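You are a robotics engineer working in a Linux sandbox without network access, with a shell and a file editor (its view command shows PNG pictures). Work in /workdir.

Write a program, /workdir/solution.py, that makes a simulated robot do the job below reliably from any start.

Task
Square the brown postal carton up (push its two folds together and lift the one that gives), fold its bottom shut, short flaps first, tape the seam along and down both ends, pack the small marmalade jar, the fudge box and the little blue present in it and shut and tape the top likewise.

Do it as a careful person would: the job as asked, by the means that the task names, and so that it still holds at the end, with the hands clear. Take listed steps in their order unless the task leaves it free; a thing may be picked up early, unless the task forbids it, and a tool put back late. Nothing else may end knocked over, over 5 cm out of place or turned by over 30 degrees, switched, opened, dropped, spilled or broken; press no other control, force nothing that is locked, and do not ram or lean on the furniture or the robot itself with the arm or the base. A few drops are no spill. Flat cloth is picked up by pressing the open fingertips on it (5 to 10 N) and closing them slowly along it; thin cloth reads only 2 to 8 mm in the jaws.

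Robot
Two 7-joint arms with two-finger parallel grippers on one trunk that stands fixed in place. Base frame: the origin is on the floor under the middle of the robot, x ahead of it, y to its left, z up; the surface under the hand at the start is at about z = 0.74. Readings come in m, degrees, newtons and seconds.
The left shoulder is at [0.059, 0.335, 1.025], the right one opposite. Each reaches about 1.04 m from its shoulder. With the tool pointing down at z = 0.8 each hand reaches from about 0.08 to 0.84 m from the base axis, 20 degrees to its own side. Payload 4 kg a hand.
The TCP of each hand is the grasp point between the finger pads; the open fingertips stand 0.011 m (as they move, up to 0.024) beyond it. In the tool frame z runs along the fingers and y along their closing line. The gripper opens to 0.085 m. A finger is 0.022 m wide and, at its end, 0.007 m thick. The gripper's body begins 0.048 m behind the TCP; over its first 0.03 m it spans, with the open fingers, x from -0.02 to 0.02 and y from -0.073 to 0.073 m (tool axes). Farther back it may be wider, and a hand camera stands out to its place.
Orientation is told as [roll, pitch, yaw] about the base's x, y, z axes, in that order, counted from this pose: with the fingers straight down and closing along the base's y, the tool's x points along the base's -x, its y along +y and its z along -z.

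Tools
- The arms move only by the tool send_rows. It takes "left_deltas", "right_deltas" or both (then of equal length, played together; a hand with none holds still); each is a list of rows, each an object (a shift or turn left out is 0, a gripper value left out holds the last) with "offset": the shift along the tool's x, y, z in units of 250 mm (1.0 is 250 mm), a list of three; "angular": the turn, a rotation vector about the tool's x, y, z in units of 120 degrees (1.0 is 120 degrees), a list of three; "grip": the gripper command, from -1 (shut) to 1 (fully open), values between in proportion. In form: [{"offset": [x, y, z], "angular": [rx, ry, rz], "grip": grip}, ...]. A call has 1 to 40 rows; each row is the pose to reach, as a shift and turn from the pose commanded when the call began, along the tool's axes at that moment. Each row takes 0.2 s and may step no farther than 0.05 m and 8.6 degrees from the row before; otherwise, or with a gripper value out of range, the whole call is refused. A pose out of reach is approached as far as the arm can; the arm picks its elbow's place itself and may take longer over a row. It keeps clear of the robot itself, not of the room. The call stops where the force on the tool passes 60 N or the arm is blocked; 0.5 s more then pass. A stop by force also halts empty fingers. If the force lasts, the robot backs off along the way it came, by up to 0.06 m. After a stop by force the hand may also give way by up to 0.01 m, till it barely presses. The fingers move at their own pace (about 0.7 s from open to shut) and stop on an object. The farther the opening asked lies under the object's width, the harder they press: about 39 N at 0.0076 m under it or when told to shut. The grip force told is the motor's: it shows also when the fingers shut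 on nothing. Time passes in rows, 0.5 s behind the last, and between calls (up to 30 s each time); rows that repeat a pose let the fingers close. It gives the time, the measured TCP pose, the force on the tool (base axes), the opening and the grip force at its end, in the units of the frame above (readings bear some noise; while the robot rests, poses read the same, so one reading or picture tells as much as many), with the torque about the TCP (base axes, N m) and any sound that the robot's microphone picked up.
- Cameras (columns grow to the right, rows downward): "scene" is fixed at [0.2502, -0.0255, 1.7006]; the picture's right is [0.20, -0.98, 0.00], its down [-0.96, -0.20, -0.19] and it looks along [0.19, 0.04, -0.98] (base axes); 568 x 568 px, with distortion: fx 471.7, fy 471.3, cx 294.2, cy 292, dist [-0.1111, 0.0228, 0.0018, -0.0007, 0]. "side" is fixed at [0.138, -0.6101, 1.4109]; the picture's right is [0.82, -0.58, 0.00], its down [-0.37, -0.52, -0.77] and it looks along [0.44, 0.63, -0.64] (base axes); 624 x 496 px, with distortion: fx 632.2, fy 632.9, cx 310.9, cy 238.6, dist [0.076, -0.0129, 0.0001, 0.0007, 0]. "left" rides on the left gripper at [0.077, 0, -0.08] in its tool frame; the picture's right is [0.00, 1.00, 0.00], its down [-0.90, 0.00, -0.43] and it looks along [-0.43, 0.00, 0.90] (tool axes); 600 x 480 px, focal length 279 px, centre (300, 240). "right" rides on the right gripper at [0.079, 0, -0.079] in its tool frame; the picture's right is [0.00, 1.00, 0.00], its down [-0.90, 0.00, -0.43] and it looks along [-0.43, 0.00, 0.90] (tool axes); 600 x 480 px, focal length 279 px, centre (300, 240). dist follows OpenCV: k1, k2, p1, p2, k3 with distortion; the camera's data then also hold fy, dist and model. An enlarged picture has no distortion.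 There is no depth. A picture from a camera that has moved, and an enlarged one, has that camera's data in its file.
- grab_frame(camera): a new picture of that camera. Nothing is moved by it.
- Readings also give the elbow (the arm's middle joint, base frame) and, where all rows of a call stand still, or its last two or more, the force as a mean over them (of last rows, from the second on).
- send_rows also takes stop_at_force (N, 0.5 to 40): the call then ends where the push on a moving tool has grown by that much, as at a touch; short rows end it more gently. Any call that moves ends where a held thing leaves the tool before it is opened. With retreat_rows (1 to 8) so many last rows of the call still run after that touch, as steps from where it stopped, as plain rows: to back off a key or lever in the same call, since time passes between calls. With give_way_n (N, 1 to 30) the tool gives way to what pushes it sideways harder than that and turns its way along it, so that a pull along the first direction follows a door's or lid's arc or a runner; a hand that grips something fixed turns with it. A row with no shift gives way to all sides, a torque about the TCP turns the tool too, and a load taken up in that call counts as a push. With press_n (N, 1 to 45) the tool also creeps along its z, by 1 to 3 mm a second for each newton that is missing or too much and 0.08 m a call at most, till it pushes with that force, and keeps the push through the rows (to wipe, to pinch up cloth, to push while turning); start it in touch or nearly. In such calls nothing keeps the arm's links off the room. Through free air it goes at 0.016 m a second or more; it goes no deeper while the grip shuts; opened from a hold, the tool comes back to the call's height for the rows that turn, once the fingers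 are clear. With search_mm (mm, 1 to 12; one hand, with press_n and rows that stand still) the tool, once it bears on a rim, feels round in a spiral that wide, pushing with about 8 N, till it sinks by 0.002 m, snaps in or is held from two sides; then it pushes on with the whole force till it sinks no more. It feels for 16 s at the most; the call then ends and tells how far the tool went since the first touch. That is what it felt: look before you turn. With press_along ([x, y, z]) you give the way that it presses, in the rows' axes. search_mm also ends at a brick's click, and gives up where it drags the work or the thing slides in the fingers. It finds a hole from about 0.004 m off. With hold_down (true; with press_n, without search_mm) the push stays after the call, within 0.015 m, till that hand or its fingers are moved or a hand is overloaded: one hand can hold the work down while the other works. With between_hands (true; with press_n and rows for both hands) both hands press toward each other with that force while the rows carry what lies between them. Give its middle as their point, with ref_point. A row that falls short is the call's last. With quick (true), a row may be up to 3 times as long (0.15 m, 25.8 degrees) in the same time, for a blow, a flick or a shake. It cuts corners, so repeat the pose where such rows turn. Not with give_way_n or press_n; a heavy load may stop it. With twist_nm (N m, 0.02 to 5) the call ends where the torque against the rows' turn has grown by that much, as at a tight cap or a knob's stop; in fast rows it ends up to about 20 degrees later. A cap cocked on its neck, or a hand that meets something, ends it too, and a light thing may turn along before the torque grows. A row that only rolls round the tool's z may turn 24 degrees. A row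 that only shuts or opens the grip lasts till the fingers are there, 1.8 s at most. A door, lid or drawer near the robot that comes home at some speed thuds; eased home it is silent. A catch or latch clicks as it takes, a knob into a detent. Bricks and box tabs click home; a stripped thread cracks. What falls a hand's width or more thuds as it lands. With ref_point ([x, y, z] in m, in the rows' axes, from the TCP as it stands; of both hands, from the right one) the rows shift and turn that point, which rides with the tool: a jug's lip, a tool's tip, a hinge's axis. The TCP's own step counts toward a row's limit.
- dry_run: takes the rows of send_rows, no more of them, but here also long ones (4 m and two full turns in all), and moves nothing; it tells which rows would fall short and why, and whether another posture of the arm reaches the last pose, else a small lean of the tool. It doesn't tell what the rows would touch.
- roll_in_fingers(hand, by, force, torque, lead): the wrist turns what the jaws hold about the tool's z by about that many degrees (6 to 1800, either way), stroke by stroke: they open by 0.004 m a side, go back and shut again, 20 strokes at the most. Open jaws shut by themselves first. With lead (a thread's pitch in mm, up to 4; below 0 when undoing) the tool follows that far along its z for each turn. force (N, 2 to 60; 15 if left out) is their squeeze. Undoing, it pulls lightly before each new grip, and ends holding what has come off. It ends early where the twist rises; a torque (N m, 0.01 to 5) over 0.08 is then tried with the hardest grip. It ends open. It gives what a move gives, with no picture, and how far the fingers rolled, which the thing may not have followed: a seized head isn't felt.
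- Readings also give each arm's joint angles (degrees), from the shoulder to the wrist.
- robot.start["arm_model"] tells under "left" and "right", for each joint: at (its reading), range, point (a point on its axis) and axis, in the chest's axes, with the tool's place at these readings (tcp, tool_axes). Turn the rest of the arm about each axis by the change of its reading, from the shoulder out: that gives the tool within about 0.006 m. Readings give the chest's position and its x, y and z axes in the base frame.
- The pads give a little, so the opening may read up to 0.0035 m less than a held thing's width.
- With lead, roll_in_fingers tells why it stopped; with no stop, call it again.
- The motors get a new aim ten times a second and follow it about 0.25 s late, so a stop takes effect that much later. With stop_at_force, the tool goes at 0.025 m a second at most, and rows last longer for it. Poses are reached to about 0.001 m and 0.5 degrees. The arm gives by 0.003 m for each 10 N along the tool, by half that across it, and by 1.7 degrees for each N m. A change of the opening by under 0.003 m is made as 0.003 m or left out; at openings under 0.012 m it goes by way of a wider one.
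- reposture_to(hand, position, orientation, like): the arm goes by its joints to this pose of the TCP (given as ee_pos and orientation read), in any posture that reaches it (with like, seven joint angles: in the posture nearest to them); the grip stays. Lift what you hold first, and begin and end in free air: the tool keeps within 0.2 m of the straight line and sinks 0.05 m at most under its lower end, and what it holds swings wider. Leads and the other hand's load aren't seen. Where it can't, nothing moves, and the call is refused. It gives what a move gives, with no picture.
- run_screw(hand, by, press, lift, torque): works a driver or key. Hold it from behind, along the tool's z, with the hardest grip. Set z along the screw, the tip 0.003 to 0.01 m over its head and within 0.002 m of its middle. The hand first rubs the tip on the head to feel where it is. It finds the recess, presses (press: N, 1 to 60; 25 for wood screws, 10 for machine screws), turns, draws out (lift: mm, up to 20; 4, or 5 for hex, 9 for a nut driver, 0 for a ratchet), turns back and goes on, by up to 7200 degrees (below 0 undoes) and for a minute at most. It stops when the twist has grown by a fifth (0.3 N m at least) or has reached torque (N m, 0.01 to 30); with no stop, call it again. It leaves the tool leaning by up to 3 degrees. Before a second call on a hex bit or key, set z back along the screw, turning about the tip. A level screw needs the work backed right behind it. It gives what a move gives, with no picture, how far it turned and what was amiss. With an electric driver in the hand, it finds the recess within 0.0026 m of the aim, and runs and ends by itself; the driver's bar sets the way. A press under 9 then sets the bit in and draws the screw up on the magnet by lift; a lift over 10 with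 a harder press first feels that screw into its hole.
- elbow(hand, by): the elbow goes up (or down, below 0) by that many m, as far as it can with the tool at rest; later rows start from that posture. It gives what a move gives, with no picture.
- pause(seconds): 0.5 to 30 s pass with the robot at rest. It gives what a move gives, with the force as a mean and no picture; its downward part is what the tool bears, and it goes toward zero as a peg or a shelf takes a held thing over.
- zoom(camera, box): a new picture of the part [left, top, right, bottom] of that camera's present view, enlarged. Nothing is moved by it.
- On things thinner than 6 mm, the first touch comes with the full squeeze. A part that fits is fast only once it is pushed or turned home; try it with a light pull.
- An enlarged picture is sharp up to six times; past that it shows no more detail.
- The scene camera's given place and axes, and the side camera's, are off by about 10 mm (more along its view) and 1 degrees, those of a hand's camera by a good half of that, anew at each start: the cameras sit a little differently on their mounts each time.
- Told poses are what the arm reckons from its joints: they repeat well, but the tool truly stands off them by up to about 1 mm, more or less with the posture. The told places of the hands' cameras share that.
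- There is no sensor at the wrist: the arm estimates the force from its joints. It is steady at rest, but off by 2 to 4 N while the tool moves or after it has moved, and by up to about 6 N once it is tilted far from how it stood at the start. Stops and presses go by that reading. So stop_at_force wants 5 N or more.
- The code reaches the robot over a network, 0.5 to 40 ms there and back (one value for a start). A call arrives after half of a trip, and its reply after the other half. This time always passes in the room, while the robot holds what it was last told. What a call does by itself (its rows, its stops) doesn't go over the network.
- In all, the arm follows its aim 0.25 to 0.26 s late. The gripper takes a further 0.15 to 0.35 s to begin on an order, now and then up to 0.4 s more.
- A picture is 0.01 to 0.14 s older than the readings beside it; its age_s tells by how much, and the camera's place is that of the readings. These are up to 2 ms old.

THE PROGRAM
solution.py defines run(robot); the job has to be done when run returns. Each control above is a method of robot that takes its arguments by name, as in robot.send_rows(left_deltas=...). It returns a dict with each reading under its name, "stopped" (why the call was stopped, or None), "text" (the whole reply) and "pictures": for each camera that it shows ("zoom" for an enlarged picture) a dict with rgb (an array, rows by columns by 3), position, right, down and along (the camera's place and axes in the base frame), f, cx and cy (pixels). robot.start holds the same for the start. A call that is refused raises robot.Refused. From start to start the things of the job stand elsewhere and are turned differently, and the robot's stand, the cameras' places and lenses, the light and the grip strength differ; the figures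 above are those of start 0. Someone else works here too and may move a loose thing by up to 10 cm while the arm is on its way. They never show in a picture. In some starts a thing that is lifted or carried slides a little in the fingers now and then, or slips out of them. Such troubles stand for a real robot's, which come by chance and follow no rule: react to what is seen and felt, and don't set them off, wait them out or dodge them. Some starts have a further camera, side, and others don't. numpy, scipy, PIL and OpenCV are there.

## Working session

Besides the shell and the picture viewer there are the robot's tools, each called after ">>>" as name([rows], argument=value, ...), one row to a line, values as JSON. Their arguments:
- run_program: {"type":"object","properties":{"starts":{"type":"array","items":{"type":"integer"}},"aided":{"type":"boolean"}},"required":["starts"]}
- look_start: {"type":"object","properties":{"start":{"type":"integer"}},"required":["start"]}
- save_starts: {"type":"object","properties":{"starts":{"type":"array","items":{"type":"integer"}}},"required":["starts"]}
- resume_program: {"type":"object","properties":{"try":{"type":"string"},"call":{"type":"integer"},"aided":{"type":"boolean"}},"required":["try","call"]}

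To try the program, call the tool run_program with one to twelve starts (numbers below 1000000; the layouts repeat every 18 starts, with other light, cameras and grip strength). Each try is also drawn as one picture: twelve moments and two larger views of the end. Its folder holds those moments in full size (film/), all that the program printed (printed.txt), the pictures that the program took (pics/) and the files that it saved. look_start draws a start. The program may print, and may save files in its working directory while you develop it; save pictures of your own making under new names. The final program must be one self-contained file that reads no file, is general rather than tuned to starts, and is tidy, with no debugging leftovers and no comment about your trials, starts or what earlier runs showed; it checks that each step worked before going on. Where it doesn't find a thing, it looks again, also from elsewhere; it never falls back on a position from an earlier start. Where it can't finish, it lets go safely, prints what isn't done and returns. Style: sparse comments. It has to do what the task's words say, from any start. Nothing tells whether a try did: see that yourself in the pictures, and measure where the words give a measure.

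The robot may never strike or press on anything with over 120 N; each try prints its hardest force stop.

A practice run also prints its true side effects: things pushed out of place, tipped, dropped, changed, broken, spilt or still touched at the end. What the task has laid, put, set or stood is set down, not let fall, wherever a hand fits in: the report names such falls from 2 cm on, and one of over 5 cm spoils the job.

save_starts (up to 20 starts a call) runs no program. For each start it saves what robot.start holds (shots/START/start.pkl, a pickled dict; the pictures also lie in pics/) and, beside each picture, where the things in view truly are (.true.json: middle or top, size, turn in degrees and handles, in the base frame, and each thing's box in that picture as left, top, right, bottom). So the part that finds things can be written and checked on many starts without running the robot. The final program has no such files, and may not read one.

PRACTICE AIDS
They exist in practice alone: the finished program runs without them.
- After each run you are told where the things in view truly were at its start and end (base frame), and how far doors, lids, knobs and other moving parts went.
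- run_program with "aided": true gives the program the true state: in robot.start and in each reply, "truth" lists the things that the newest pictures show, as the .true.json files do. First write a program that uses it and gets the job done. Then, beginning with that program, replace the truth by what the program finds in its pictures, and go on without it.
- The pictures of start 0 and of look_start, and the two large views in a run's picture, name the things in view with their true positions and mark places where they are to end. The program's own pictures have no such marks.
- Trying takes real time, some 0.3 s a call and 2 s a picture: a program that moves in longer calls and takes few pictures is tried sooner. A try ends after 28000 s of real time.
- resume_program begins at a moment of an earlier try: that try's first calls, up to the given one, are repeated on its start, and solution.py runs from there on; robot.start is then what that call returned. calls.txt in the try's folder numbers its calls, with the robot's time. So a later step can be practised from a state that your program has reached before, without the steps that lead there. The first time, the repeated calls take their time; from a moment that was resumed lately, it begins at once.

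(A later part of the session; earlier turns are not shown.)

```bash
cd /workdir && cat src/base.py
```

```text
import re
from contextlib import suppress

import cv2
import numpy as np
from scipy.optimize import least_squares
from scipy.spatial.transform import Rotation as Rot

X, Y, Z = np.eye(3)
DOWN = np.diag([-1.0, 1.0, -1.0])
HANDS = ("left", "right")
SIDE = {"left": 1, "right": -1}
OPEN = 0.085

# The carton's inner length and width, wall height, flap length and board thickness.
LENGTH, WIDTH, HEIGHT, FLAP, BOARD = 0.21, 0.15, 0.111, 0.0755, 0.0035


class Trouble(Exception):
    pass


class Slipped(Trouble):
    pass


class OutOfReach(Trouble):
    pass


def vec(*a):
    return np.array(a, float)


def unit(v):
    return np.asarray(v, float) / np.linalg.norm(v)


def sin(deg):
    return np.sin(np.radians(deg))


def cos(deg):
    return np.cos(np.radians(deg))


def turn(axis, deg):
    return Rot.from_rotvec(unit(axis) * np.radians(deg)).as_matrix()


def pose(p=(0, 0, 0), R=np.eye(3)):
    T = np.eye(4)
    T[:3, :3], T[:3, 3] = R, p
    return T


def flat(x, y, z, yaw):
    return pose((x, y, z), turn(Z, yaw))


def yaw_of(T):
    return np.degrees(np.arctan2(T[1, 0], T[0, 0]))


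def wrap(deg, period=360):
    return (deg + period / 2) % period - period / 2


def inv(T):
    return np.linalg.inv(T)


def apply(T, P):
    return np.asarray(P, float) @ T[:3, :3].T + T[:3, 3]


def shifted(T, d):
    return pose(T[:3, 3] + d, T[:3, :3])


def about(point, axis, deg):
    R = turn(axis, deg)
    return pose(point - R @ point, R)


def blend(A, B, t):
    w = Rot.from_matrix(B[:3, :3] @ A[:3, :3].T).as_rotvec()
    return pose(A[:3, 3] + t * (B[:3, 3] - A[:3, 3]), Rot.from_rotvec(w * t).as_matrix() @ A[:3, :3])


def gap(A, B):
    return (np.linalg.norm(A[:3, 3] - B[:3, 3]),
            np.degrees(Rot.from_matrix(B[:3, :3] @ A[:3, :3].T).magnitude()))


def near(A, B, distance, deg):
    return bool(np.all(np.less(gap(A, B), (distance, deg))))


def axes(z, x):
    z = unit(z)
    x = unit(x - z * (x @ z))
    return np.c_[x, np.cross(z, x), z]


def tip_length(opening):
    return np.sqrt(0.0575 ** 2 - (opening / 2 - 0.0057) ** 2) - 0.033


def tip_at(point, R, opening, edge=0):
    """The TCP pose that puts the fingertips' middle (or their edge at tool x = edge * 11 mm) at the point."""
    return pose(np.asarray(point, float) - R @ vec(0.011 * edge, 0, tip_length(opening)), R)


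def inward(hand, tilt, camera):
    """Fingers down and tilted toward the other hand, with the camera on the outer (1) or inner (-1) side."""
    s = SIDE[hand]
    return turn(X, -s * tilt) @ axes(-Z, s * camera * Y)


def both(make):
    return {h: make(h, SIDE[h]) for h in HANDS}


def chain(keys):
    keys = list(keys)
    return {h: [k[h] for k in keys] for h in keys[0]}


class Arm:
    """Kinematics of one arm, to foresee which poses and wrist turns are within its joints' ranges."""

    def __init__(self, start, hand):
        model = start["arm_model"][hand]
        chest = pose(start["chest position"], np.array(start["chest axes"]).T)
        self.at, self.range = np.array(model["at"]), np.array(model["range"])
        self.range[1, 0] = -10  # leaning farther back, the shoulder flips over
        self.points = apply(chest, model["point"])
        self.axes = np.array([unit(a) for a in model["axis"]]) @ chest[:3, :3].T
        self.tool = chest @ pose(model["tcp"], axes(model["tool_axes"][2], np.array(model["tool_axes"][0])))
        self.shoulder = self.points[1]
        self.wrist = apply(inv(self.tool), self.points[5])

    def forward(self, q):
        T, points, axes_ = np.eye(4), [], []
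        turns = Rot.from_rotvec(self.axes * np.radians(q - self.at)[:, None]).as_matrix()
        for p, a, R in zip(self.points, self.axes, turns):
            points.append(apply(T, p))
            axes_.append(T[:3, :3] @ a)
            T = T @ pose(p - R @ p, R)
        T = T @ self.tool
        return T, np.r_[np.cross(axes_, T[:3, 3] - points).T, 0.3 * np.array(axes_).T]

    def follow(self, q, path, elbow=None):
        """The joint angles along a path of close poses, the third tending to the elbow's, and the worst miss."""
        q, out, miss = np.array(q, float), [], 0.0
        for goal in path:
            for i in range(5):
                T, J = self.forward(q)
                e = np.r_[goal[:3, 3] - T[:3, 3], 0.3 * Rot.from_matrix(goal[:3, :3] @ T[:3, :3].T).as_rotvec()]
                drift = np.radians(np.clip((elbow or 0) - q[2], -5, 5)) * np.eye(7)[2] * (i < 2 and elbow is not None)
                q = q + np.degrees(drift + J.T @ np.linalg.solve(J @ J.T + 3e-4 * np.eye(6), e - J @ drift))
            miss = max(miss, np.linalg.norm(e))
            out.append(q)
        return np.array(out), miss

    def posture(self, T, elbow):
        q = vec(0, 25, 0, 90, 0, 65, 0)
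        return wrap(self.follow(q, sweep(self.forward(q)[0], T) + [T] * 15, elbow)[0][-1])

    def margin(self, q):
        return np.min(np.minimum(q - self.range[:, 0], self.range[:, 1] - q))

    def within_reach(self, T):
        """The pose, shifted level toward or away from the shoulder as far as the arm needs."""
        d = apply(T, self.wrist) - self.shoulder
        r = np.hypot(d[0], d[1])
        least, most = (np.sqrt(max(k ** 2 - d[2] ** 2, 0.03)) for k in (0.27, 0.71))
        return shifted(T, vec(d[0], d[1], 0) * (np.clip(r, least, most) / r - 1))


def reading(reply, hand):
    R = Rot.from_euler("xyz", reply[hand + "_orientation"], degrees=True).as_matrix() @ DOWN
    return pose(reply[hand + "_ee_pos"], R)


def sweep(A, B, extra=0):
    """Poses from A to B that swing the fingers the short way and roll by so many extra degrees."""
    swings = [Rot.align_vectors([T[:3, 2]], [-Z])[0] for T in (A, B)]
    r0, r1 = (yaw_of(s.as_matrix().T @ T[:3, :3] @ DOWN) for s, T in zip(swings, (A, B)))
    s0, s1 = (s.as_rotvec() for s in swings)
    roll = wrap(r1 - r0) + extra
    n = int(max(np.hypot(roll, np.degrees(np.linalg.norm(s1 - s0))) / 7, gap(A, B)[0] / 0.04)) + 1
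    return [pose(A[:3, 3] + t * (B[:3, 3] - A[:3, 3]),
                 Rot.from_rotvec(s0 + t * (s1 - s0)).as_matrix() @ turn(Z, r0 + t * roll) @ DOWN)
            for t in np.linspace(0, 1, n + 1)[1:]]


class Bot:
    def __init__(self, robot):
        self.robot = robot
        self.last = robot.start
        self.cmd = {h: self.measured(h) for h in HANDS}
        self.holding = {}
        self.heard = ""
        self.arms = {h: Arm(robot.start, h) for h in HANDS}

    def measured(self, h):
        return reading(self.last, h)

    def force(self, h):
        return np.array(self.last[h + "_wrist_force"])

    def opening(self, h):
        return self.last[h + "_opening"]

    def tip(self, h, edge=0):
        return apply(self.measured(h), (0.011 * edge, 0, tip_length(self.opening(h))))

    def rows(self, h, path, grip=None):
        back = inv(self.cmd[h])
        out = []
        for T in path:
            D = back @ T
            row = {"offset": (D[:3, 3] / 0.25).tolist(),
                   "angular": (np.degrees(Rot.from_matrix(D[:3, :3]).as_rotvec()) / 120).tolist()}
            if grip is not None:
                row["grip"] = float(np.clip(grip / OPEN * 2 - 1, -1, 1))
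            out.append(row)
        return out

    def subdivide(self, ways, step, deg):
        paths = {h: [] for h in ways}
        at = dict(self.cmd)
        for goals in zip(*ways.values()):
            gaps = [gap(at[h], T) for h, T in zip(ways, goals)]
            n = max(1, int(np.ceil(max(max(d / step, a / deg) for d, a in gaps) - 1e-6)))
            for h, T in zip(ways, goals):
                paths[h] += [blend(at[h], T, (i + 1) / n) for i in range(n)]
                at[h] = T
        return paths

    def move(self, ways, step=0.04, deg=8.0, grip=None, **options):
        """Takes each hand through its poses, in step with the other. Returns why it was stopped, if it was."""
        ways = {h: [w] if isinstance(w, np.ndarray) else list(w) for h, w in ways.items()}
        misses = 0
        for _ in range(60):
            paths = self.subdivide(ways, step, deg)
            total = len(next(iter(paths.values())))
            n = 1
            while n < min(total, 40) and all(gap(self.cmd[h], paths[h][n])[1] < 170 for h in ways):
                n += 1
            self.last = self.robot.send_rows(
                **{h + "_deltas": self.rows(h, paths[h][:n], grip) for h in ways}, **options)
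            self.heard += self.last.get("heard", "") + " "
            short = next((self.last[key] for key in self.last if "out of reach" in key), None)
            why = self.last["stopped"]
            for h in ways:
                self.cmd[h] = self.measured(h) if why or short else paths[h][n - 1]
            self.check_hold()
            if why:
                if "left the tool" not in why:
                    return why
                row = re.search(r"row (\d+)", why)
                n = min(int(row.group(1)), n) - 1 if row else n - 1
            elif short:
                n = int(re.search(r"row (\d+)", short).group(1))
                misses += 1
                if n == total or misses > 3:
                    raise OutOfReach("a pose is out of reach: " + short)
            elif n == total:
                return None
            ways = {h: paths[h][n:] for h in ways}
        return "the move was interrupted again and again"

    def check_hold(self):
        for h, (name, width) in self.holding.items():
            if self.opening(h) < width - 0.0035:
                del self.holding[h]
                raise Slipped(f"the {name} slipped out of the fingers")

    def go(self, ways, step=0.04, **options):
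        why = self.move(ways, step, **options)
        if why:
            raise Trouble(why)

    def grip(self, hands, opening):
        return self.move({h: [self.cmd[h]] * 2 for h in hands}, grip=opening)

    def route(self, h, goal, height):
        """Up to the height, across and down, with the wrist rolling the way that it can. Also how well it fits."""
        arm = self.arms[h]
        a, b = (arm.within_reach(shifted(T, Z * (height - T[2, 3]))) if height > T[2, 3] else T
                for T in (self.cmd[h], goal))
        best = None
        for extra in (0, 360, -360):
            parts = [sweep(self.cmd[h], a), sweep(a, b, extra), sweep(b, goal)]
            parts[1][:-1] = map(arm.within_reach, parts[1][:-1])
            q, miss = arm.follow(self.last[h + "_joint angles"], sum(parts, []))
            fit = min(arm.margin(q[-1]), arm.margin(q) + 10) - 1000 * miss
            if best is None or fit > best[0]:
                best = fit, parts
            if abs(q[-1, 6]) < 180:
                break
        return best

    def travel(self, goals, height=0.0, grip=None):
        routes = {h: self.route(h, T, height)[1] for h, T in goals.items()}
        ways = {h: [] for h in goals}
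        for k in range(3):
            n = max(len(parts[k]) for parts in routes.values())
            for h, parts in routes.items():
                ways[h] += [parts[k][int(np.ceil((i + 1) * len(parts[k]) / n)) - 1] for i in range(n)]
        self.go(ways, 0.048, deg=8.5, grip=grip)

    def pause(self, seconds):
        self.last = self.robot.pause(seconds=seconds)

    def reposture(self, h, T, elbow):
        self.last = self.robot.reposture_to(
            hand=h, position=T[:3, 3].tolist(), like=self.arms[h].posture(T, elbow).tolist(),
            orientation=Rot.from_matrix(T[:3, :3] @ turn(Y, 1e-3) @ DOWN).as_euler("xyz", degrees=True).tolist())
        self.cmd[h] = self.measured(h) if self.last["stopped"] else T
        self.check_hold()
        if self.last["stopped"]:
            raise Trouble(self.last["stopped"])

    def fly(self, goals, height=0.0, elbows=None):
        """Takes open hands to poses in free air, by the joints where rows fall short or leave the elbow elsewhere."""
        with suppress(OutOfReach):
            self.travel(goals, height, OPEN)
        for h, T in goals.items():
            if not near(self.cmd[h], T, 0.01, 3) or elbows and abs(self.last[h + "_joint angles"][2] - elbows[h]) > 15:
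                self.reposture(h, T, elbows[h] if elbows else 0)
```

```bash
cd /workdir && sed -n 1,380p src/job.py
```

```text
LYING, BOTTOM_UP, UPRIGHT = LENGTH / 2 + BOARD, HEIGHT / 2 + FLAP, (HEIGHT + BOARD) / 2
TUBE_END = corners([BOTTOM_UP + 0.02], (-0.08, 0.08), [0])
WALL, RIM, TAB = LENGTH / 2 + BOARD, LENGTH / 2 - BOARD, 0.05

GUN_SEEN = pose(GUN_MIDDLE - 0.029 * Z)
GUN_GRIP = pose((-0.178, 0.034, 0.004), axes(-Z, X))
GUN_UPRIGHT = np.c_[-Z, X, -Y]
# How far the roll and the wrist stand out behind the carton's top when a strip is begun.
GUN_BEHIND = np.r_[corners([0.285], (-0.03, 0.03), [0.012]), corners([0.27], (-0.1, -0.2, -0.28, -0.35), [0.09])]

# Each thing's width; where its foot is let go in the carton; and the hand's pose over its foot.
THINGS = {
    "jar": (0.052, pose((-0.038, 0, 2 * BOARD)), pose((0, 0, 0.045), turn(Y, 2) @ axes(-Z, X))),
    "fudge box": (0.047, pose((0.046, 0.037, 2 * BOARD + 0.009), turn(X, 21)),
                  pose((-0.012, 0, 0.03), turn(Y, -24) @ axes(-Z, X))),
    "present": (0.052, pose((0.048, -0.037, 2 * BOARD + 0.009), turn(X, -21)),
                pose((-0.014, 0, 0.032), turn(Y, -24) @ axes(-Z, X))),
}
HAND_POINTS = np.r_[corners([0], (-0.073, 0.073), [-0.06]), corners((-0.057, 0.091), (-0.017, 0.017), (-0.09, -0.13)),
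                    corners((-0.035, 0.07), (-0.035, 0.035), (-0.15, -0.19))]


def overhead(T, height, pitch=25):
    """The hand's pose with its camera so high above the frame's origin, at full pitch looking straight down."""
    return T @ pose(height * Z, turn(Y, -pitch) @ axes(-Z, X)) @ pose((-0.078, 0, 0.08))


def raised(poses, by):
    return {h: shifted(T, by * Z) for h, T in poses.items()}


def nudge(p):
    return pose(p[:3], Rot.from_rotvec(p[3:], degrees=True).as_matrix())


class Job:
    def __init__(self, robot):
        self.bot = Bot(robot)
        self.cameras = {h: Camera(robot.grab_frame(camera=h)["pictures"][h]) for h in HANDS}
        self.table = 0.74
        self.carton = self.work = flat(0.435, -0.175, self.table, 12)
        self.shape = dict(lying=True, shear=88, long=0, short=0, lower=0)
        self.places, self.leaflet = {}, None
        self.fallen = set()
        self.gun_grip, self.hub, self.gun_home = GUN_GRIP, None, None

    # Looking

    def look(self, hands=HANDS, shade=False):
        return [View({**self.bot.last, **self.bot.robot.grab_frame(camera=h)}, h, self.cameras[h], shade) for h in hands]

    def stand_by(self, F=None, swing=15):
        level = shifted(self.work if F is None else F, 0.12 * Z)
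        self.bot.fly(both(lambda h, s: level @ pose(R=turn(Y, swing * s)) @ pose((0, s * 0.2, 0.21), inward(h, 48, -1))),
                     elbows={"left": -20, "right": -65})

    def survey(self):
        """Views the table from three sides, finds everything, and calibrates the hand cameras on the carton's edges."""
        def model(p):
            for h, q in zip(HANDS, (p[4:10], p[10:])):
                self.cameras[h].offset = nudge(q)
            return carton_at(flat(*p[:4]), **self.shape)

        for x, y in ((0.4, -0.2), (0.36, 0), (0.44, -0.3)):
            self.bot.fly(both(lambda h, s: overhead(flat(x, y + 0.2 * s, self.table, 180 + 15 * s), 0.42, 12)))
            views = self.look()
            F = find(views, "carton", vec(0.45, y, self.table), 0.3)[0]
            x, y = np.clip(F[:2, 3], (0.42, -0.26), (0.48, 0))
            self.bot.fly(both(lambda h, s: overhead(flat(x + 0.16, y + 0.21 * s, self.table, 0), 0.44, 15)))
            views += self.look()
            self.stand_by(flat(x, y, self.table, 0))
            views += self.look()
            F = find(views, "carton", F[:3, 3], 0.15)[0]
            p, share = fit_outline(views, "brown", model, np.r_[F[:3, 3], yaw_of(F), np.zeros(12)],
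                                   vec(0.02, 0.02, 0.005, 3, *([0.004] * 3 + [0.4] * 3) * 2))
            log("survey", share, p)
            if share > 0.75:
                break
            model(np.zeros(16))
        else:
            raise Trouble("no flat carton was found")
        self.table, self.carton = p[2], flat(*p[:4])
        for name in ("gun", *THINGS):
            self.places[name] = find(views, name, vec(0.45, -0.5 if name == "gun" else 0.15, self.table), 0.3)[0]
        self.leaflet = find_leaflet(views, self.table)
        self.choose_work_place(views)

    def clear_of_leaflet(self, points):
        """The work place, drawn back so far that these points of its frame are in front of the leaflet."""
        if self.leaflet is None:
            return self.work
        D = inv(self.leaflet) @ self.work
        P = apply(D, points)
        depth = np.max(P[(abs(P[:, 1]) < 0.25) & (P[:, 2] < 0.33), 0], initial=0)
        return self.work @ pose(-X * min(depth / D[0, 0], 0.12))

    def choose_work_place(self, views):
        """The spot within both arms' easy reach at which the carton stands on the table and clear of the tray."""
        middle, step = vec(0.45, -0.18, self.table), 0.005
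        pale, brown, red = (from_above(views, c, middle, 0.25, step) for c in ("pale", "brown", "red"))

        def cost(F):
            P = apply(inv(F), grid(0.25, step) + middle)
            return (100 * red[oblong(P, 0.145, 0.095) < 0].mean() + gap(F, self.work)[0]
                    + ramp(pale + brown, 0.5, 0.3)[oblong(P, 0.12, 0.08) < 0].mean())

        self.work = min((flat(x, y, self.table, 12) for x, y in corners(
            np.arange(0.435, 0.471, step), np.arange(-0.2, -0.174, step))), key=cost)
        log("work", self.work[:2, 3], cost(self.work))

    def fit_carton(self, views):
        shape, give = self.shape, 0.01 if self.shape["shear"] > 80 else 1

        def fit(F):
            return fit_outline(views, "brown", lambda p: carton_at(
                flat(p[0], p[1], self.table, p[2]), **{**shape, "shear": p[3], "long": p[4]}),
                vec(*F[:2, 3], yaw_of(F), shape["shear"], shape["long"]),
                vec(0.02, 0.02, 5, 8 * give, (15 if shape["long"] > 20 else 2) * give))

        p, share = fit(self.carton)
        if share < 0.7:
            p, share = max((p, share), fit(search_carton(views, self.carton, shape)), key=lambda result: result[1])
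        fitted(self, p, share)
        if share > 0.55:
            self.carton = flat(p[0], p[1], self.table, p[2])
            shape.update(shear=p[3], long=p[4])
        return share > 0.55

    def locate(self, **shape):
        """Stands back and finds the carton, which must by now have this shape."""
        self.shape.update(shape)
        for swing in (15, -5, 25):
            self.stand_by(swing=swing)
            if self.fit_carton(self.look()):
                return
        raise Trouble("the carton does not look as it should")

    def clearance(self, T):
        P = apply(inv(self.carton) @ T, HAND_POINTS)
        return np.maximum(oblong(P, WALL, WIDTH / 2 + BOARD), P[:, 2] - HEIGHT - FLAP - BOARD).min()

    def close_look(self, h, name, grasp, high):
        """Hovers over the thing until it is seen to lie still there. Returns its frame, turned to suit the hand."""
        bot, T, period = self.bot, self.places[name], LOOKS[name][1]
        lookouts = [flat(x, SIDE[h] * y - 0.2, self.table, 0) for x, y in ((0.45, 0.35), (0.55, 0.25), (0.45, 0.5), (0.42, 0.15))]

        def ease(T):
            fit = min(bot.route(h, goal, high)[0] for goal in (T @ grasp, overhead(T, 0.26)))
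            return min(fit, 30) + 2000 * min(self.clearance(T @ grasp), 0.02)

        for _ in range(8):
            T = max((T @ flat(0, 0, 0, a) for a in range(0, 360, max(period, 45))), key=ease)
            beside = oblong(apply(inv(self.carton), T[:3, 3]), WALL, WIDTH / 2) < 0.08
            goal = bot.arms[h].within_reach(overhead(T, 0.32 if beside else 0.26))
            bot.fly({h: goal}, 0 if near(bot.cmd[h], goal, 0.05, 30) else high)
            seen, score = find(self.look([h]), name, T[:3, 3], 0.14)
            spotted(self, name, seen, score, ease(T))
            seen = seen @ flat(0, 0, 0, round(wrap(yaw_of(T) - yaw_of(seen)) / period) * period)
            if score > FOUND and near(seen, T, 0.012, 10):
                self.places[name] = seen
                return seen
            while score <= FOUND and lookouts:
                bot.fly({h: bot.arms[h].within_reach(overhead(lookouts[0], 0.42))}, high)
                seen, score = find(self.look([h]), name, lookouts.pop(0)[:3, 3], 0.3)
            if score <= FOUND:
                break
            T = seen
        raise Trouble(f"the {name} was not found")

    # Holding

    def grasp(self, h, name, T, width, opening, squeezed):
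        bot = self.bot
        bot.go({h: shifted(T, 0.06 * Z)}, 0.02, grip=opening)
        if not bot.move({h: T}, 0.005, stop_at_force=12):
            place = self.places[name]
            seen, score = match(self.look([h]), name, place[:3, 3], 0.04, 0.002, yaw_of(place) + vec(-8, 0, 8))
            spotted(self, name, seen, score, 0)
            if score > FOUND and near(seen, place, 0.01, 20):
                bot.grip([h], squeezed)
                dbg(self, "grasp", bot.opening(h), bot.last[h + "_finger_force"])
                if abs(bot.opening(h) - width) < 0.004:
                    bot.holding[h] = name, bot.opening(h)
                    return True
                bot.grip([h], opening)
        bot.go({h: shifted(T, 0.08 * Z)}, 0.015)
        return False

    def release(self, h, opening):
        self.bot.holding.pop(h, None)
        self.bot.grip([h], opening)

    def rise(self, h, by):
        with suppress(OutOfReach):
            self.bot.go({h: shifted(self.bot.cmd[h], by * Z)}, 0.015)

    def after_slip(self, h, name):
        log("SLIP", name)
        self.fallen.add(name)
        self.places[name] = pose((*self.bot.cmd[h][:2, 3], self.table), self.places[name][:3, :3])
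        self.release(h, 0.07)
        self.rise(h, 0.08)

    # Squaring and turning

    def folds(self, long, short, press):
        """The fingertips on the two outer folds, with the lower long and short walls raised by these angles."""
        K = blend(self.carton @ pose((0, (WIDTH - LENGTH) / 2, BOARD)),
                  self.clear_of_leaflet(TUBE_END) @ pose((0, WIDTH / 2, BOARD + 0.001)), np.clip((long - 15) / 65, 0, 1))
        left, right = LENGTH * vec(0, cos(long), sin(long)), WIDTH * vec(0, -cos(short), sin(short))
        d = unit(left - right) * press / 2
        return {"left": K @ tip_at(left - d, inward("left", max(11, short - 26), -1), 0.05, 1),
                "right": K @ tip_at(right + d, inward("right", max(12, long - 36), -1), 0.05, 1)}

    def slide_flat(self, goal):
        bot, press = self.bot, tip_at(BOARD * Z, inward("left", 0, -1), 0.07)
        bot.travel({"left": shifted(self.carton @ press, 0.03 * Z)}, self.table + 0.2, grip=0.07)
        bot.move({"left": self.carton @ press}, 0.002, stop_at_force=8)
        bot.go({"left": goal @ inv(self.carton) @ shifted(bot.cmd["left"], -0.002 * Z)}, 0.005, deg=3)
        self.rise("left", 0.1)
        self.carton = goal
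        self.locate()

    def reach_folds(self):
        """Sets the fingers down beside the folds, and feels the table's height in doing so."""
        bot = self.bot
        for _ in range(8):
            if not all(near(bot.arms[h].within_reach(T), T, 0.001, 1) for h, T in self.folds(0, 2, -0.02).items()):
                self.slide_flat(blend(self.carton, self.work, 0.5))
                continue
            before = self.carton
            bot.travel(raised(self.folds(0, 2, -0.02), 0.08), self.table + 0.2, grip=0.05)
            if not self.fit_carton(self.look()):
                self.locate()
            elif gap(before, self.carton)[0] < 0.01:
                beside = self.folds(0, 2, -0.02)
                if not bot.move(raised(beside, 0.008), 0.005, stop_at_force=12):
                    bot.move(raised(beside, -0.008), 0.001, stop_at_force=7)
                felt = bot.tip("left", -1)[2] - self.table
                log("felt", felt + self.table, bot.force("left"))
                if abs(felt) < 0.005:
                    self.table += felt
                    self.carton, self.work = shifted(self.carton, felt * Z), shifted(self.work, felt * Z)
                    return
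        raise Trouble("the fingers find no room beside the folds")

    def square(self):
        bot, folds = self.bot, self.folds
        for lift in (5, 8, 3.5, 11):
            self.reach_folds()
            bot.move(chain(folds(0, *k) for k in ((2, -0.02), (2, 0.008), (lift, 0.012), (lift, 0.03), (lift + 5, 0.03),
                                                  (18, 0.022), (25, 0.016))), 0.003)
            span = np.linalg.norm(bot.tip("left", 1) - bot.tip("right", 1))
            dbg(self, "25", span)
            if span < 0.355:
                break
            bot.go(chain([folds(0, 2, 0.008), folds(0, 2, -0.02)]), 0.005)
        else:
            raise Trouble("the carton does not open")
        bot.go(chain(folds(a, 25, np.interp(a, [0, 35, 65], [0.016, 0.008, 0.005])) for a in range(10, 81, 10)), 0.01, deg=4)
        # Folded card springs back by about 50 degrees, and less the longer it is held.
        bot.go(chain(folds(80, a, 0.003) for a in (35, 45, 51)), 0.006)
        dbg(self, "over")
        bot.pause(10)
        bot.go(chain([folds(82, a, 0.003) for a in (35, 20, 10)] + [folds(82, 7, -0.002)]), 0.008)
        bot.go({h: [shifted(T, self.work[:3, :3] @ (0, SIDE[h] * y, z)) for y, z in ((0.025, 0), (0.05, 0.06))]
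                for h, T in bot.cmd.items()}, 0.006)
        self.carton = self.clear_of_leaflet(TUBE_END) @ pose(0.007 * Y)
        self.locate(shear=4)

    def carry(self, goal, angle, before, after, offset=0.0):
        """Clamps the long walls, the left fingers as a pivot, turns the near end up and sets the carton down on the goal."""
        bot, F = self.bot, self.carton

        def clamp(t, lift, out):
            a = angle * t
            level = shifted(blend(F, goal, t), Z * (before * cos(a) + after * sin(a) + lift))
            middle, reach = turn(Y, a) @ (offset * X), (WIDTH / 2 + BOARD + out) * Y
            return {"left": level @ tip_at(middle + reach, turn(Y, 25) @ inward("left", 52, -1), 0, 1),
                    "right": level @ tip_at(middle - reach, turn(Y, a - angle / 1.8) @ inward("right", 54, -1), OPEN, 1)}

        bot.grip(["left"], 0)
        bot.go(clamp(0, 0.06, 0.04))
        bot.go(clamp(0, 0, 0.02), 0.015)
        bot.go(clamp(0, 0, -0.004), 0.004)
        dbg(self, "clamped")
        bot.go(chain(clamp(t, 0.012, -0.004) for t in np.linspace(0, 1, 10)), 0.015, deg=5)
        bot.go(clamp(1, 0.001, -0.004), 0.003)
        dbg(self, "down")
        bot.go(chain([clamp(1, 0.001, 0.015), clamp(1, 0.06, 0.04)]), 0.008)
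        self.carton = goal

    def turn_bottom_up(self):
        self.carry(self.work, 90, LYING, BOTTOM_UP)
        self.locate(lying=False)

    def turn_upright(self):
        self.carry(self.clear_of_leaflet(TUBE_END), 90, BOTTOM_UP, LYING)
        self.locate(lying=True, long=0, short=0, lower=90)
        self.carry(self.work, 90, LYING, UPRIGHT, -0.015)
        self.locate(lying=False)

    def middle(self):
        return shifted(self.carton, Z * (UPRIGHT if self.shape["lower"] else BOTTOM_UP))

    def bring_to(self, goal):
        for _ in range(3):
            if near(self.carton, goal, 0.012, 5):
                return self.middle()
            self.carry(goal, 0, max(self.middle()[2, 3] - self.table, 0.075), 0)
            self.locate()
        raise Trouble("the carton could not be brought to its place")

    # Flaps

    def fold_short(self, angle, seconds):
        bot, F = self.bot, self.bring_to(self.work)

        def fingers(a, off=0.0):
            r, out = np.interp(a, [20, 70], [0.055, 0.042]), BOARD / 2 + off
            x = (LENGTH + BOARD) / 2 - r * sin(a) + out * cos(a)
            z = HEIGHT / 2 - BOARD + r * cos(a) + out * sin(a)
            tilts = {"left": turn(X, -np.interp(a, [30, 100], [22, 10])) @ turn(Y, np.interp(a, [30, 100], [0, 5])),
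                     "right": turn(X, -6) @ turn(Y, -np.interp(a, [0, 70, 100, 145], [8, 22, 22, 12]))}
            return both(lambda h, s: F @ tip_at((s * x, -0.011, z), tilts[h] @ axes(-Z, X), 0,
                                                s * np.interp(a, [70, 90], [-1, 1])))

        bot.travel(raised(fingers(0, 0.02), 0.03), F[2, 3] + 0.2, grip=0)
        bot.go(fingers(0, 0.02), 0.008)
        bot.go(chain(map(fingers, np.linspace(0, angle, 11))), 0.006)
        dbg(self, "short")
        bot.pause(seconds)
        bot.go(chain([fingers(120), fingers(90), fingers(60, 0.005), fingers(50, 0.04)]), 0.012)
        bot.go(raised(bot.cmd, 0.05))
        self.locate(short=85)

    def fold_long(self):
        """False if the flaps jam, as they do on the edge of a short flap that has sprung back too far."""
        bot, F, w = self.bot, self.bring_to(self.work), 0.07

        def fingers(a, off=0.0):
            r, out = np.interp(a, [40, 70], [0.06, 0.04]), BOARD / 2 + off
            y = (WIDTH + BOARD) / 2 - r * sin(a) + out * cos(a)
            z = HEIGHT / 2 + r * cos(a) + out * sin(a)
            return both(lambda h, s: F @ tip_at((0, s * y, z), inward(h, 40, -1), w, np.interp(a, [45, 55], [1, -1])))

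        bot.travel(fingers(0, 0.025), grip=w)
        if bot.move(chain(map(fingers, (0, 15, 30, 45))), 0.005, stop_at_force=28):
            dbg(self, "jam")
            bot.go(fingers(0, 0.025), 0.01)
            self.locate()
            return False
        bot.go(chain(map(fingers, (55, 65, 75, 90, 96))), 0.006)
        dbg(self, "long")
        bot.pause(6)
        bot.go(chain([fingers(70), fingers(45), fingers(25, 0.01)]), 0.012)
        self.locate(long=52)
        return True

    def fold(self):
        for angle, seconds in ((145, 15), (148, 30), (151, 30)):
            self.fold_short(angle, seconds)
            if self.fold_long():
                return
        raise Trouble("the long flaps jam on the short ones")

    def hold_shut(self, F):
        def fingers(z, w):
            return {"left": F @ tip_at((-0.045, 0, UPRIGHT + z), turn(Z, 60) @ inward("left", 25, -1), w, -1)}

        self.bot.travel(fingers(0.085, 0.07), grip=0.07)
        self.bot.go(fingers(0.025, 0.07), 0.008)
        self.bot.go(fingers(0.012, 0.045), 0.003, grip=0.045)
        self.bot.go(fingers(-0.005, 0.045), 0.004)
        dbg(self, "hold")

    # Taping
```

```bash
cd /workdir && sed -n 380,720p src/job.py
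```

```text
    def gun_tipped(self, F, pitch):
        return F @ about(vec(ROLLER, 0, -0.029), Y, pitch) @ self.gun_grip

    def gun_raised(self, G, t):
        """The hand with the gun tipped up about its nose, which stays on the table lest the gun swing in the fingers."""
        return self.gun_tipped(blend(G, flat(0.46, -0.56, self.table + 0.03, -30), t), 45 * t)

    def gun_swing(self):
        """The hand's way on from there, until the gun hangs upright beside the carton's top."""
        keys = ((-0.56, -30, 45), (-0.56, -60, 50), (-0.56, -90, 60), (-0.54, -110, 75), (-0.52, -120, 90))
        ready = flat(0.42, self.work[1, 3] - 0.21, self.middle()[2, 3] + UPRIGHT + 0.045, -30) @ pose(R=GUN_UPRIGHT)
        return [self.gun_tipped(flat(0.46, y, self.table + 0.06, yaw), pitch) for y, yaw, pitch in keys] + [ready @ self.gun_grip]

    def fallen_gun(self):
        bot, middle = self.bot, self.places["gun"][:3, 3]
        for elsewhere in ((0.55, -0.4), (0.45, -0.6), (0.45, -0.2), (0.5, -0.5), (0.5, -0.5)):
            views, at = [], np.clip(middle[:2], (0.45, -0.65), (0.62, -0.2))
            for shift, yaw in (((-0.03, 0), 0), ((0.08, -0.12), 20), ((0.04, 0.08), -20)):
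                bot.fly({"right": bot.arms["right"].within_reach(overhead(flat(*at + shift, self.table, yaw), 0.42, 15))})
                views += self.look(["right"])
            G, score = search_gun(views, vec(*at, self.table), 0.3)
            fell(self, G, score)
            seen = apply(G, GUN_MIDDLE)
            if score > 0.42 and np.linalg.norm((seen - middle)[:2]) < 0.12:
                return G
            middle = seen if score > FOUND else vec(*elsewhere, 0)
        raise Trouble("the fallen tape gun was not found")

    def drag_gun(self, way):
        """Takes the handle as it lies and leads the gun through these frames, resting on the table."""
        bot, arm, G = self.bot, self.bot.arms["right"], way[0]
        along, point = G[:3, 0], np.maximum(apply(G, GUN_MIDDLE - 0.06 * X), (0, -1, self.table + 0.032))
        way = [shifted(T, Z * (self.table + 0.002 - apply(T, GUN_HULL)[:, 2].min())) for T in way]
        down = along * along[2] - Z
        paths = [[T @ inv(G) @ pose(point, axes(down, s * along)) for T in way] for s in (1, -1)]
        path = max(paths, key=lambda path: arm.margin(arm.follow(arm.posture(path[0], -20), path)[0]))
        bot.fly({"right": path[0] @ pose(-0.09 * Z)}, self.table + 0.3)
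        if not bot.move({"right": path[0]}, 0.005, stop_at_force=12):
            bot.grip(["right"], 0)
            dbg(self, "drag", bot.opening("right"))
            if bot.opening("right") > 0.015:
                with suppress(OutOfReach):
                    bot.move({"right": path}, 0.005, deg=3, stop_at_force=25)
                self.places["gun"] = bot.cmd["right"] @ inv(path[0]) @ G @ GUN_SEEN
                dbg(self, "dragged", bot.opening("right"))
            bot.grip(["right"], 0.052)
        with suppress(OutOfReach):
            T = bot.cmd["right"] @ pose(-0.07 * Z)
            bot.go({"right": [T, pose(T[:3, 3] + 0.1 * Z, axes(-Z, T[:3, 0]))]}, 0.008)

    def recover_gun(self):
        """Draws a fallen gun to a free spot, and there turns and rolls it, a little at a time, until it lies hub up."""
        spot = vec(np.clip((self.gun_home @ GUN_SEEN)[0, 3] + 0.05, 0.44, 0.53), -0.58, 0)
        self.stand_by()
        for _ in range(12):
            G = self.fallen_gun()
            middle, up = apply(G, GUN_MIDDLE), G[2, 2]
            shift = (spot - middle) * (1, 1, 0)
            if up > 0.85 and abs(yaw_of(G)) < 50 and np.all(abs(shift) < (0.15, 0.09, 1)):
                self.places["gun"] = flat(*middle[:2], self.table, yaw_of(G))
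                return self.fallen.remove("gun")
            # It is rolled about this frame's x, which is first turned to where the wrist has room.
            roll = axes(Z, np.cross(Z, G[:3, 1] if up < -0.6 else -G[:3, 2]))
            yaw, t = wrap(-yaw_of(G) if up > 0.85 else -45 - yaw_of(roll)), np.linspace(0, 1, 12)
            if np.linalg.norm(shift) > 0.07:
                pitch = np.degrees(np.arcsin(G[2, 0])) * (G[2, 0] < -0.3)
                self.drag_gun([shifted(about(middle, np.cross(Z, G[:3, 0]), k * pitch) @ G, shift * (k * k, k * (2 - k), 0)) for k in t])
            elif abs(yaw) > 30:
                self.drag_gun([about(middle, Z, k * np.clip(yaw, -100, 100)) @ G for k in t])
            else:
                self.drag_gun([about(middle, roll[:, 0], k * (75 if up < -0.6 else 45)) @ G for k in t])
        raise Trouble("the fallen tape gun could not be laid straight")

    def find_gun(self):
        if "gun" in self.fallen:
            self.recover_gun()
        return self.close_look("right", "gun", inv(GUN_SEEN) @ GUN_GRIP, self.table + 0.3) @ inv(GUN_SEEN)

    def lift_gun(self):
        bot, self.gun_grip = self.bot, GUN_GRIP
        ring = circle(0.036, 36)
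        for _ in range(6):
            G = self.find_gun()
            if not self.grasp("right", "gun", G @ GUN_GRIP, 0.022, 0.06, 0):
                continue
            if self.gun_home is None:
                self.gun_home = G
            held = bot.measured("right") @ inv(GUN_GRIP)
            p, share = fit_outline(self.look(["right"]), "groove", lambda p: apply(held @ nudge(p), [ring]),
                                   np.r_[HUB, 0, 0, 0], vec(0.004, 0.004, 0.004, 2, 2, 0.01), (60, 30, 12, 5, 3))
            log("hub", p, share)
            self.hub = apply(nudge(p), ring)
            try:
                return bot.go({"right": [self.gun_raised(G, t) for t in np.linspace(0, 1, 10)]}, 0.012, deg=3)
            except Slipped:
                self.after_slip("right", "gun")
        raise Trouble("the tape gun could not be lifted")

    def check_gun(self):
        """Sees by the roll's hub how the gun has slid or swung between the fingers."""
        hand, before = self.bot.measured("right"), inv(self.gun_grip)
        p, share = fit_outline(self.look(["right"]), "groove", lambda p: apply(hand @ nudge(p) @ before, [self.hub]),
                               np.zeros(6), vec(0.01, 0.003, 0.01, 2, 8, 3), (80, 40, 15, 5, 3))
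        log("slid", p, share)
        if share > 0.7:
            self.gun_grip = inv(nudge(p * (1, 0, 1, 0, 1, 0)) @ before)

    def withdraw_gun(self):
        way, at = self.gun_swing()[::-1], self.bot.cmd["right"]
        self.bot.go({"right": way[np.argmin([gap(at, T) @ vec(1, 0.005) for T in way]):]}, 0.02, deg=4)

    def put_gun_back(self):
        """A gun that has fallen out of reach is left lying, and gun_home stays set."""
        bot = self.bot
        for _ in range(5):
            try:
                if "right" not in bot.holding:
                    if near(self.find_gun() @ GUN_SEEN, self.gun_home @ GUN_SEEN, 0.02, 10):
                        self.gun_home = None
                        return
                    self.lift_gun()
                self.check_gun()
                bot.go({"right": [self.gun_raised(self.gun_home, t) for t in np.linspace(1, 0, 10)]}, 0.01, deg=3)
                self.release("right", 0.06)
                self.places["gun"] = self.gun_home @ GUN_SEEN
                self.rise("right", 0.12)
            except Slipped:
                self.after_slip("right", "gun")
            except Trouble:
                if "right" in bot.holding:
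                    raise
                return self.rise("right", 0.1)

    def lay_tape(self, F):
        """One strip: up the far wall, along the seam and down the near wall, where it is cut."""
        bot, r, top = self.bot, ROLLER, shifted(F, UPRIGHT * Z)

        def gun(x, z, lean):
            return top @ pose((x, 0, z), turn(Y, -lean) @ GUN_UPRIGHT) @ self.gun_grip

        def roll(*keys, step=0.004):
            bot.heard = ""
            bot.go({"right": [gun(*key) for key in keys]}, step, deg=2 + 100 * step)
            give = (inv(top) @ bot.measured("right") @ inv(self.gun_grip))[:3, 3] - (keys[-1][0], 0, keys[-1][1])
            dbg(self, np.round(keys[-1], 4).tolist(), give)
            return give

        def meet_wall(s, z, lean, enough):
            for x in s * (WALL + r - np.arange(0.011, 0.018, 0.002)):
                if s * roll((x, z, lean))[0] > enough:
                    break
            return x

        def rest(x, y, z):
            return top @ tip_at((x, y, z), inward("left", 35, -1), 0.03, -1)

        def push(off):
            return top @ tip_at((-WALL - off, 0, -0.05), turn(X, -12) @ turn(Y, -12) @ axes(-Z, -X), OPEN, -1)

        roll((WALL + 0.01, 0.05, -10), (WALL + r + 0.015, 0.02, -16), step=0.025)
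        roll((WALL + r + 0.01, -TAB - 0.001, -16), step=0.012)
        self.check_gun()
        x = meet_wall(1, -TAB, -16, 0.007)
        roll((x, -0.012, -16))
        roll((x + 0.002, 0, -15), (WALL + 0.004, r + 0.001, -14), (RIM, r + 0.003, -10))
        for z in r - np.arange(0.001, 0.012, 0.002):
            give = roll((RIM - 0.008, z, -6))[2]
            if give > 0.003:
                break
        r += z + give - ROLLER - 0.001
        roll((0.02, r - 0.0025, 5), step=0.006)
        bot.go({"left": shifted(bot.cmd["left"], 0.03 * Z)}, 0.01)
        ahead = (inv(top) @ self.work)[0, 3]
        if ahead > 0.008:
            # The left hand slides the carton away from the robot, to give the gun room at the near wall.
            bot.travel({"left": shifted(push(0.03), 0.1 * Z)}, grip=OPEN)
            bot.go({"left": [push(0.02), push(0.005)]}, 0.012)
            bot.go({"left": push(0)}, 0.003)
            top, self.carton = top @ pose(ahead * X), self.carton @ pose(ahead * X)
            bot.go({"left": push(-0.002), "right": gun(0.02 - ahead / 3, r - 0.0025, 5)}, 0.004)
            dbg(self, "pushed", ahead)
            bot.go({"left": [push(0.02), shifted(push(0.03), 0.1 * Z)]}, 0.015)
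        bot.travel({"left": rest(-0.05, 0.09, 0.03)}, grip=0.03)
        bot.go({"left": [rest(0.04, 0.09, 0.02), rest(0.04, 0.06, 0.01)]})
        bot.go({"left": rest(0.04, 0.06, -0.01)}, 0.004)
        roll((-0.075, r - 0.004, 18), step=0.006)
        self.check_gun()
        r = ROLLER
        roll((-RIM + 0.005, r - 0.007, 40))
        roll((-RIM - 0.01, r - 0.005, 46), (-WALL - 0.016, 0.002, 51), (-WALL - r - 0.012, -0.003, 54),
             (-WALL - r - 0.01, -0.014, 55))
        x = meet_wall(-1, -0.014, 56, 0.0053)
        roll((x, -TAB + 0.004, 56))
        for more, lean in ((0, 38), (0.002, 32), (0.004, 26), (0.007, 20)):
            roll((x - 0.007 + more, -TAB + 0.002, lean + 10), (x - 0.007 + more, -TAB + 0.002, lean))
            if "snap" in bot.heard:
                break
        else:
            raise Trouble("the tape was not cut")
        roll((-WALL - 0.04, -0.05, 34), (-WALL - 0.035, 0.04, 20), (-0.05, 0.06, 5), step=0.02)

    def taped(self):
        """Whether tape is seen along the seam and down both end walls."""
        bot, top, views = self.bot, shifted(self.middle(), UPRIGHT * Z), []
        for at, R in (((0.16, 0.03, 0.105), turn(X, -25) @ axes(-Z, X)),
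                      ((-0.16, 0.02, 0.05), turn(X, -10) @ turn(Y, -20) @ axes(-Z, -X))):
            bot.travel({"left": bot.arms["left"].within_reach(top @ pose(at, R))}, top[2, 3] + 0.11)
            views += self.look(["left"])
        bot.go({"left": shifted(bot.cmd["left"], 0.05 * Z)})
        shares = []
        for s, view in zip((1, -1), views):
            for P in (corners([s * WALL], (-0.01, 0.01), np.linspace(-0.038, -0.012, 8)),
                      corners(s * np.linspace(0, 0.095, 12), (-0.01, 0.01), [0])):
                shares.append(1 - sample(view.maps["brown"], view.project(apply(top, [P]))).mean())
        log("taped", np.array(shares))
        return min(shares) > 0.75

    def tape(self):
        bot = self.bot
        for _ in range(4):
            F = self.bring_to(self.clear_of_leaflet(GUN_BEHIND + Z * (self.middle()[2, 3] + UPRIGHT - self.table)))
            self.hold_shut(F)
            self.lift_gun()
            try:
                bot.go({"right": self.gun_swing()}, 0.02, deg=4)
                bot.reposture("right", bot.cmd["right"], -50)
                self.lay_tape(F)
                self.withdraw_gun()
            except Slipped:
                self.after_slip("right", "gun")
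            self.rise("left", 0.08)
            self.put_gun_back()
            self.locate(shear=0, long=88, short=90)
            done = self.shape["long"] > 70 and self.taped()
            self.locate()
            if done:
                return
        raise Trouble("the tape does not hold all along")

    # Packing

    def pack(self, name):
        bot, high = self.bot, self.table + 0.26
        width, place, grasp = THINGS[name]
        self.bring_to(self.work)
        for _ in range(7):
            T = self.close_look("left", name, grasp, high) @ pose(0.003 * Z) @ grasp
            if not self.grasp("left", name, T, width, width + 0.02, width - 0.007):
                continue
            goal = self.carton @ place @ grasp
            way = [self.carton @ pose((place[0, 3], 0, z)) @ grasp for z in (0.225, 0.15)] + [shifted(goal, 0.07 * Z)]
            try:
                self.rise("left", 0.08)
                bot.travel({"left": way[0]}, high)
                bot.go({"left": way}, 0.012, deg=5)
                bot.move({"left": shifted(goal, -0.003 * Z)}, 0.004, stop_at_force=8)
                dbg(self, "placed", bot.measured("left")[2, 3] - goal[2, 3])
                self.release("left", width + 0.009)
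                bot.go({"left": way[-1]}, 0.008)
                bot.go({"left": way[::-1]}, 0.02, deg=5)
            except Slipped:
                self.after_slip("left", name)
            if self.settle(name, place[:3, 3] * (1, 1.1, 0)) is not None:
                return self.locate()
        raise Trouble(f"the {name} could not be carried to the carton")

    def settle(self, name, goal):
        """Looks for the thing in the carton and shifts it to this point of the floor. Returns where it is seen last."""
        bot, F = self.bot, shifted(self.carton, 2 * BOARD * Z)
        width, _, grasp = THINGS[name]

        def hand(p):
            p = p + grasp[:3, 3] - 0.015 * Z
            return F @ pose(p, axes((p[0] - np.clip(p[0], -0.036, 0), p[1], -0.1), X)) @ pose(-0.015 * Z)

        for tries_left in (3, 2, 1, 0):
            bot.travel({"left": F @ pose((-0.025, 0, 0.245), axes(-Z, X))}, self.table + 0.24, grip=width + 0.016)
            seen, score = find(self.look(["left"], shade=True), name, F[:3, 3] - 0.003 * Z, 0.09)
            D = inv(F) @ seen
            p, yaw = D[:3, 3] * (1, 1, 0), wrap(yaw_of(D), LOOKS[name][1])
            log("inside", name, p, yaw, score)
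            if score < FOUND or oblong(p, 0.09, 0.06) > 0:
                return None
            if np.all(abs(p - goal) < (0.007 if name == "jar" else 0.015, 0.013, 1)) or abs(yaw) > 30 or not tries_left:
                return p
            A, B = hand(p), hand(goal)
            B = shifted(B, 0.028 * sin(gap(A, B)[1]) * Z)
            bot.go({"left": [A @ pose(-0.18 * Z), A @ pose(-0.06 * Z)]}, 0.015, deg=5)
            if not bot.move({"left": A}, 0.004, stop_at_force=10):
                bot.grip(["left"], width - 0.006)
                bot.move({"left": [shifted(A, 0.003 * Z), shifted(B, 0.003 * Z), shifted(B, -0.002 * Z)]}, 0.003, stop_at_force=15)
                bot.grip(["left"], width + 0.009)
            bot.go({"left": [bot.cmd["left"] @ pose(-back * Z) for back in (0.05, 0.12)]}, 0.01)

    def fold_top(self):
        # The jar is too tall to stay where a short flap swings in.
        jar = self.settle("jar", -0.011 * X)
        if jar is None or abs(jar[0]) > 0.025:
            raise Trouble("the jar could not be moved out of the flaps' way")
        self.locate()
        self.fold()

    def let_go(self):
        """Puts back what is held and takes the hands out of the way."""
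        bot = self.bot
        bot.move({h: shifted(T, 0.1 * Z) if h in bot.holding else T @ pose(-0.06 * Z) for h, T in bot.cmd.items()}, 0.01)
        if "right" in bot.holding:
            self.withdraw_gun()
            self.put_gun_back()
        if "left" in bot.holding:
            name, width = bot.holding["left"]
            T = self.places[name] @ THINGS[name][2]
            bot.travel({"left": shifted(T, 0.06 * Z)}, self.table + 0.27)
            bot.move({"left": T}, 0.004, stop_at_force=8)
            self.release("left", width + 0.02)
        bot.move({h: shifted(T, Z * max(self.table + 0.26 - T[2, 3], 0)) for h, T in bot.cmd.items()}, 0.015)
        self.stand_by()


def run(robot):
    job = Job(Spy(robot))
    steps = [("find the things", job.survey), ("square the carton", job.square),
             ("turn it bottom up", job.turn_bottom_up), ("fold the bottom", job.fold), ("tape the bottom", job.tape),
             ("turn it upright", job.turn_upright),
             *((f"pack the {name}", lambda name=name: job.pack(name)) for name in THINGS),
             ("fold the top", job.fold_top), ("tape the top", job.tape)]
    steps = resumed(job, steps)
    for k, (name, step) in enumerate(steps):
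        mark(job, name)
        try:
            step()
        except (Trouble, robot.Refused) as trouble:
            print(f"Stopped: {trouble}. Not done: {', '.join(name for name, _ in steps[k:])}.")
            with suppress(Trouble, robot.Refused):
                job.let_go()
            return
    print("The carton is packed, and taped shut at the bottom and the top.")
    if job.gun_home is not None:
        print("Not done: the tape gun is not back in its place.")
```

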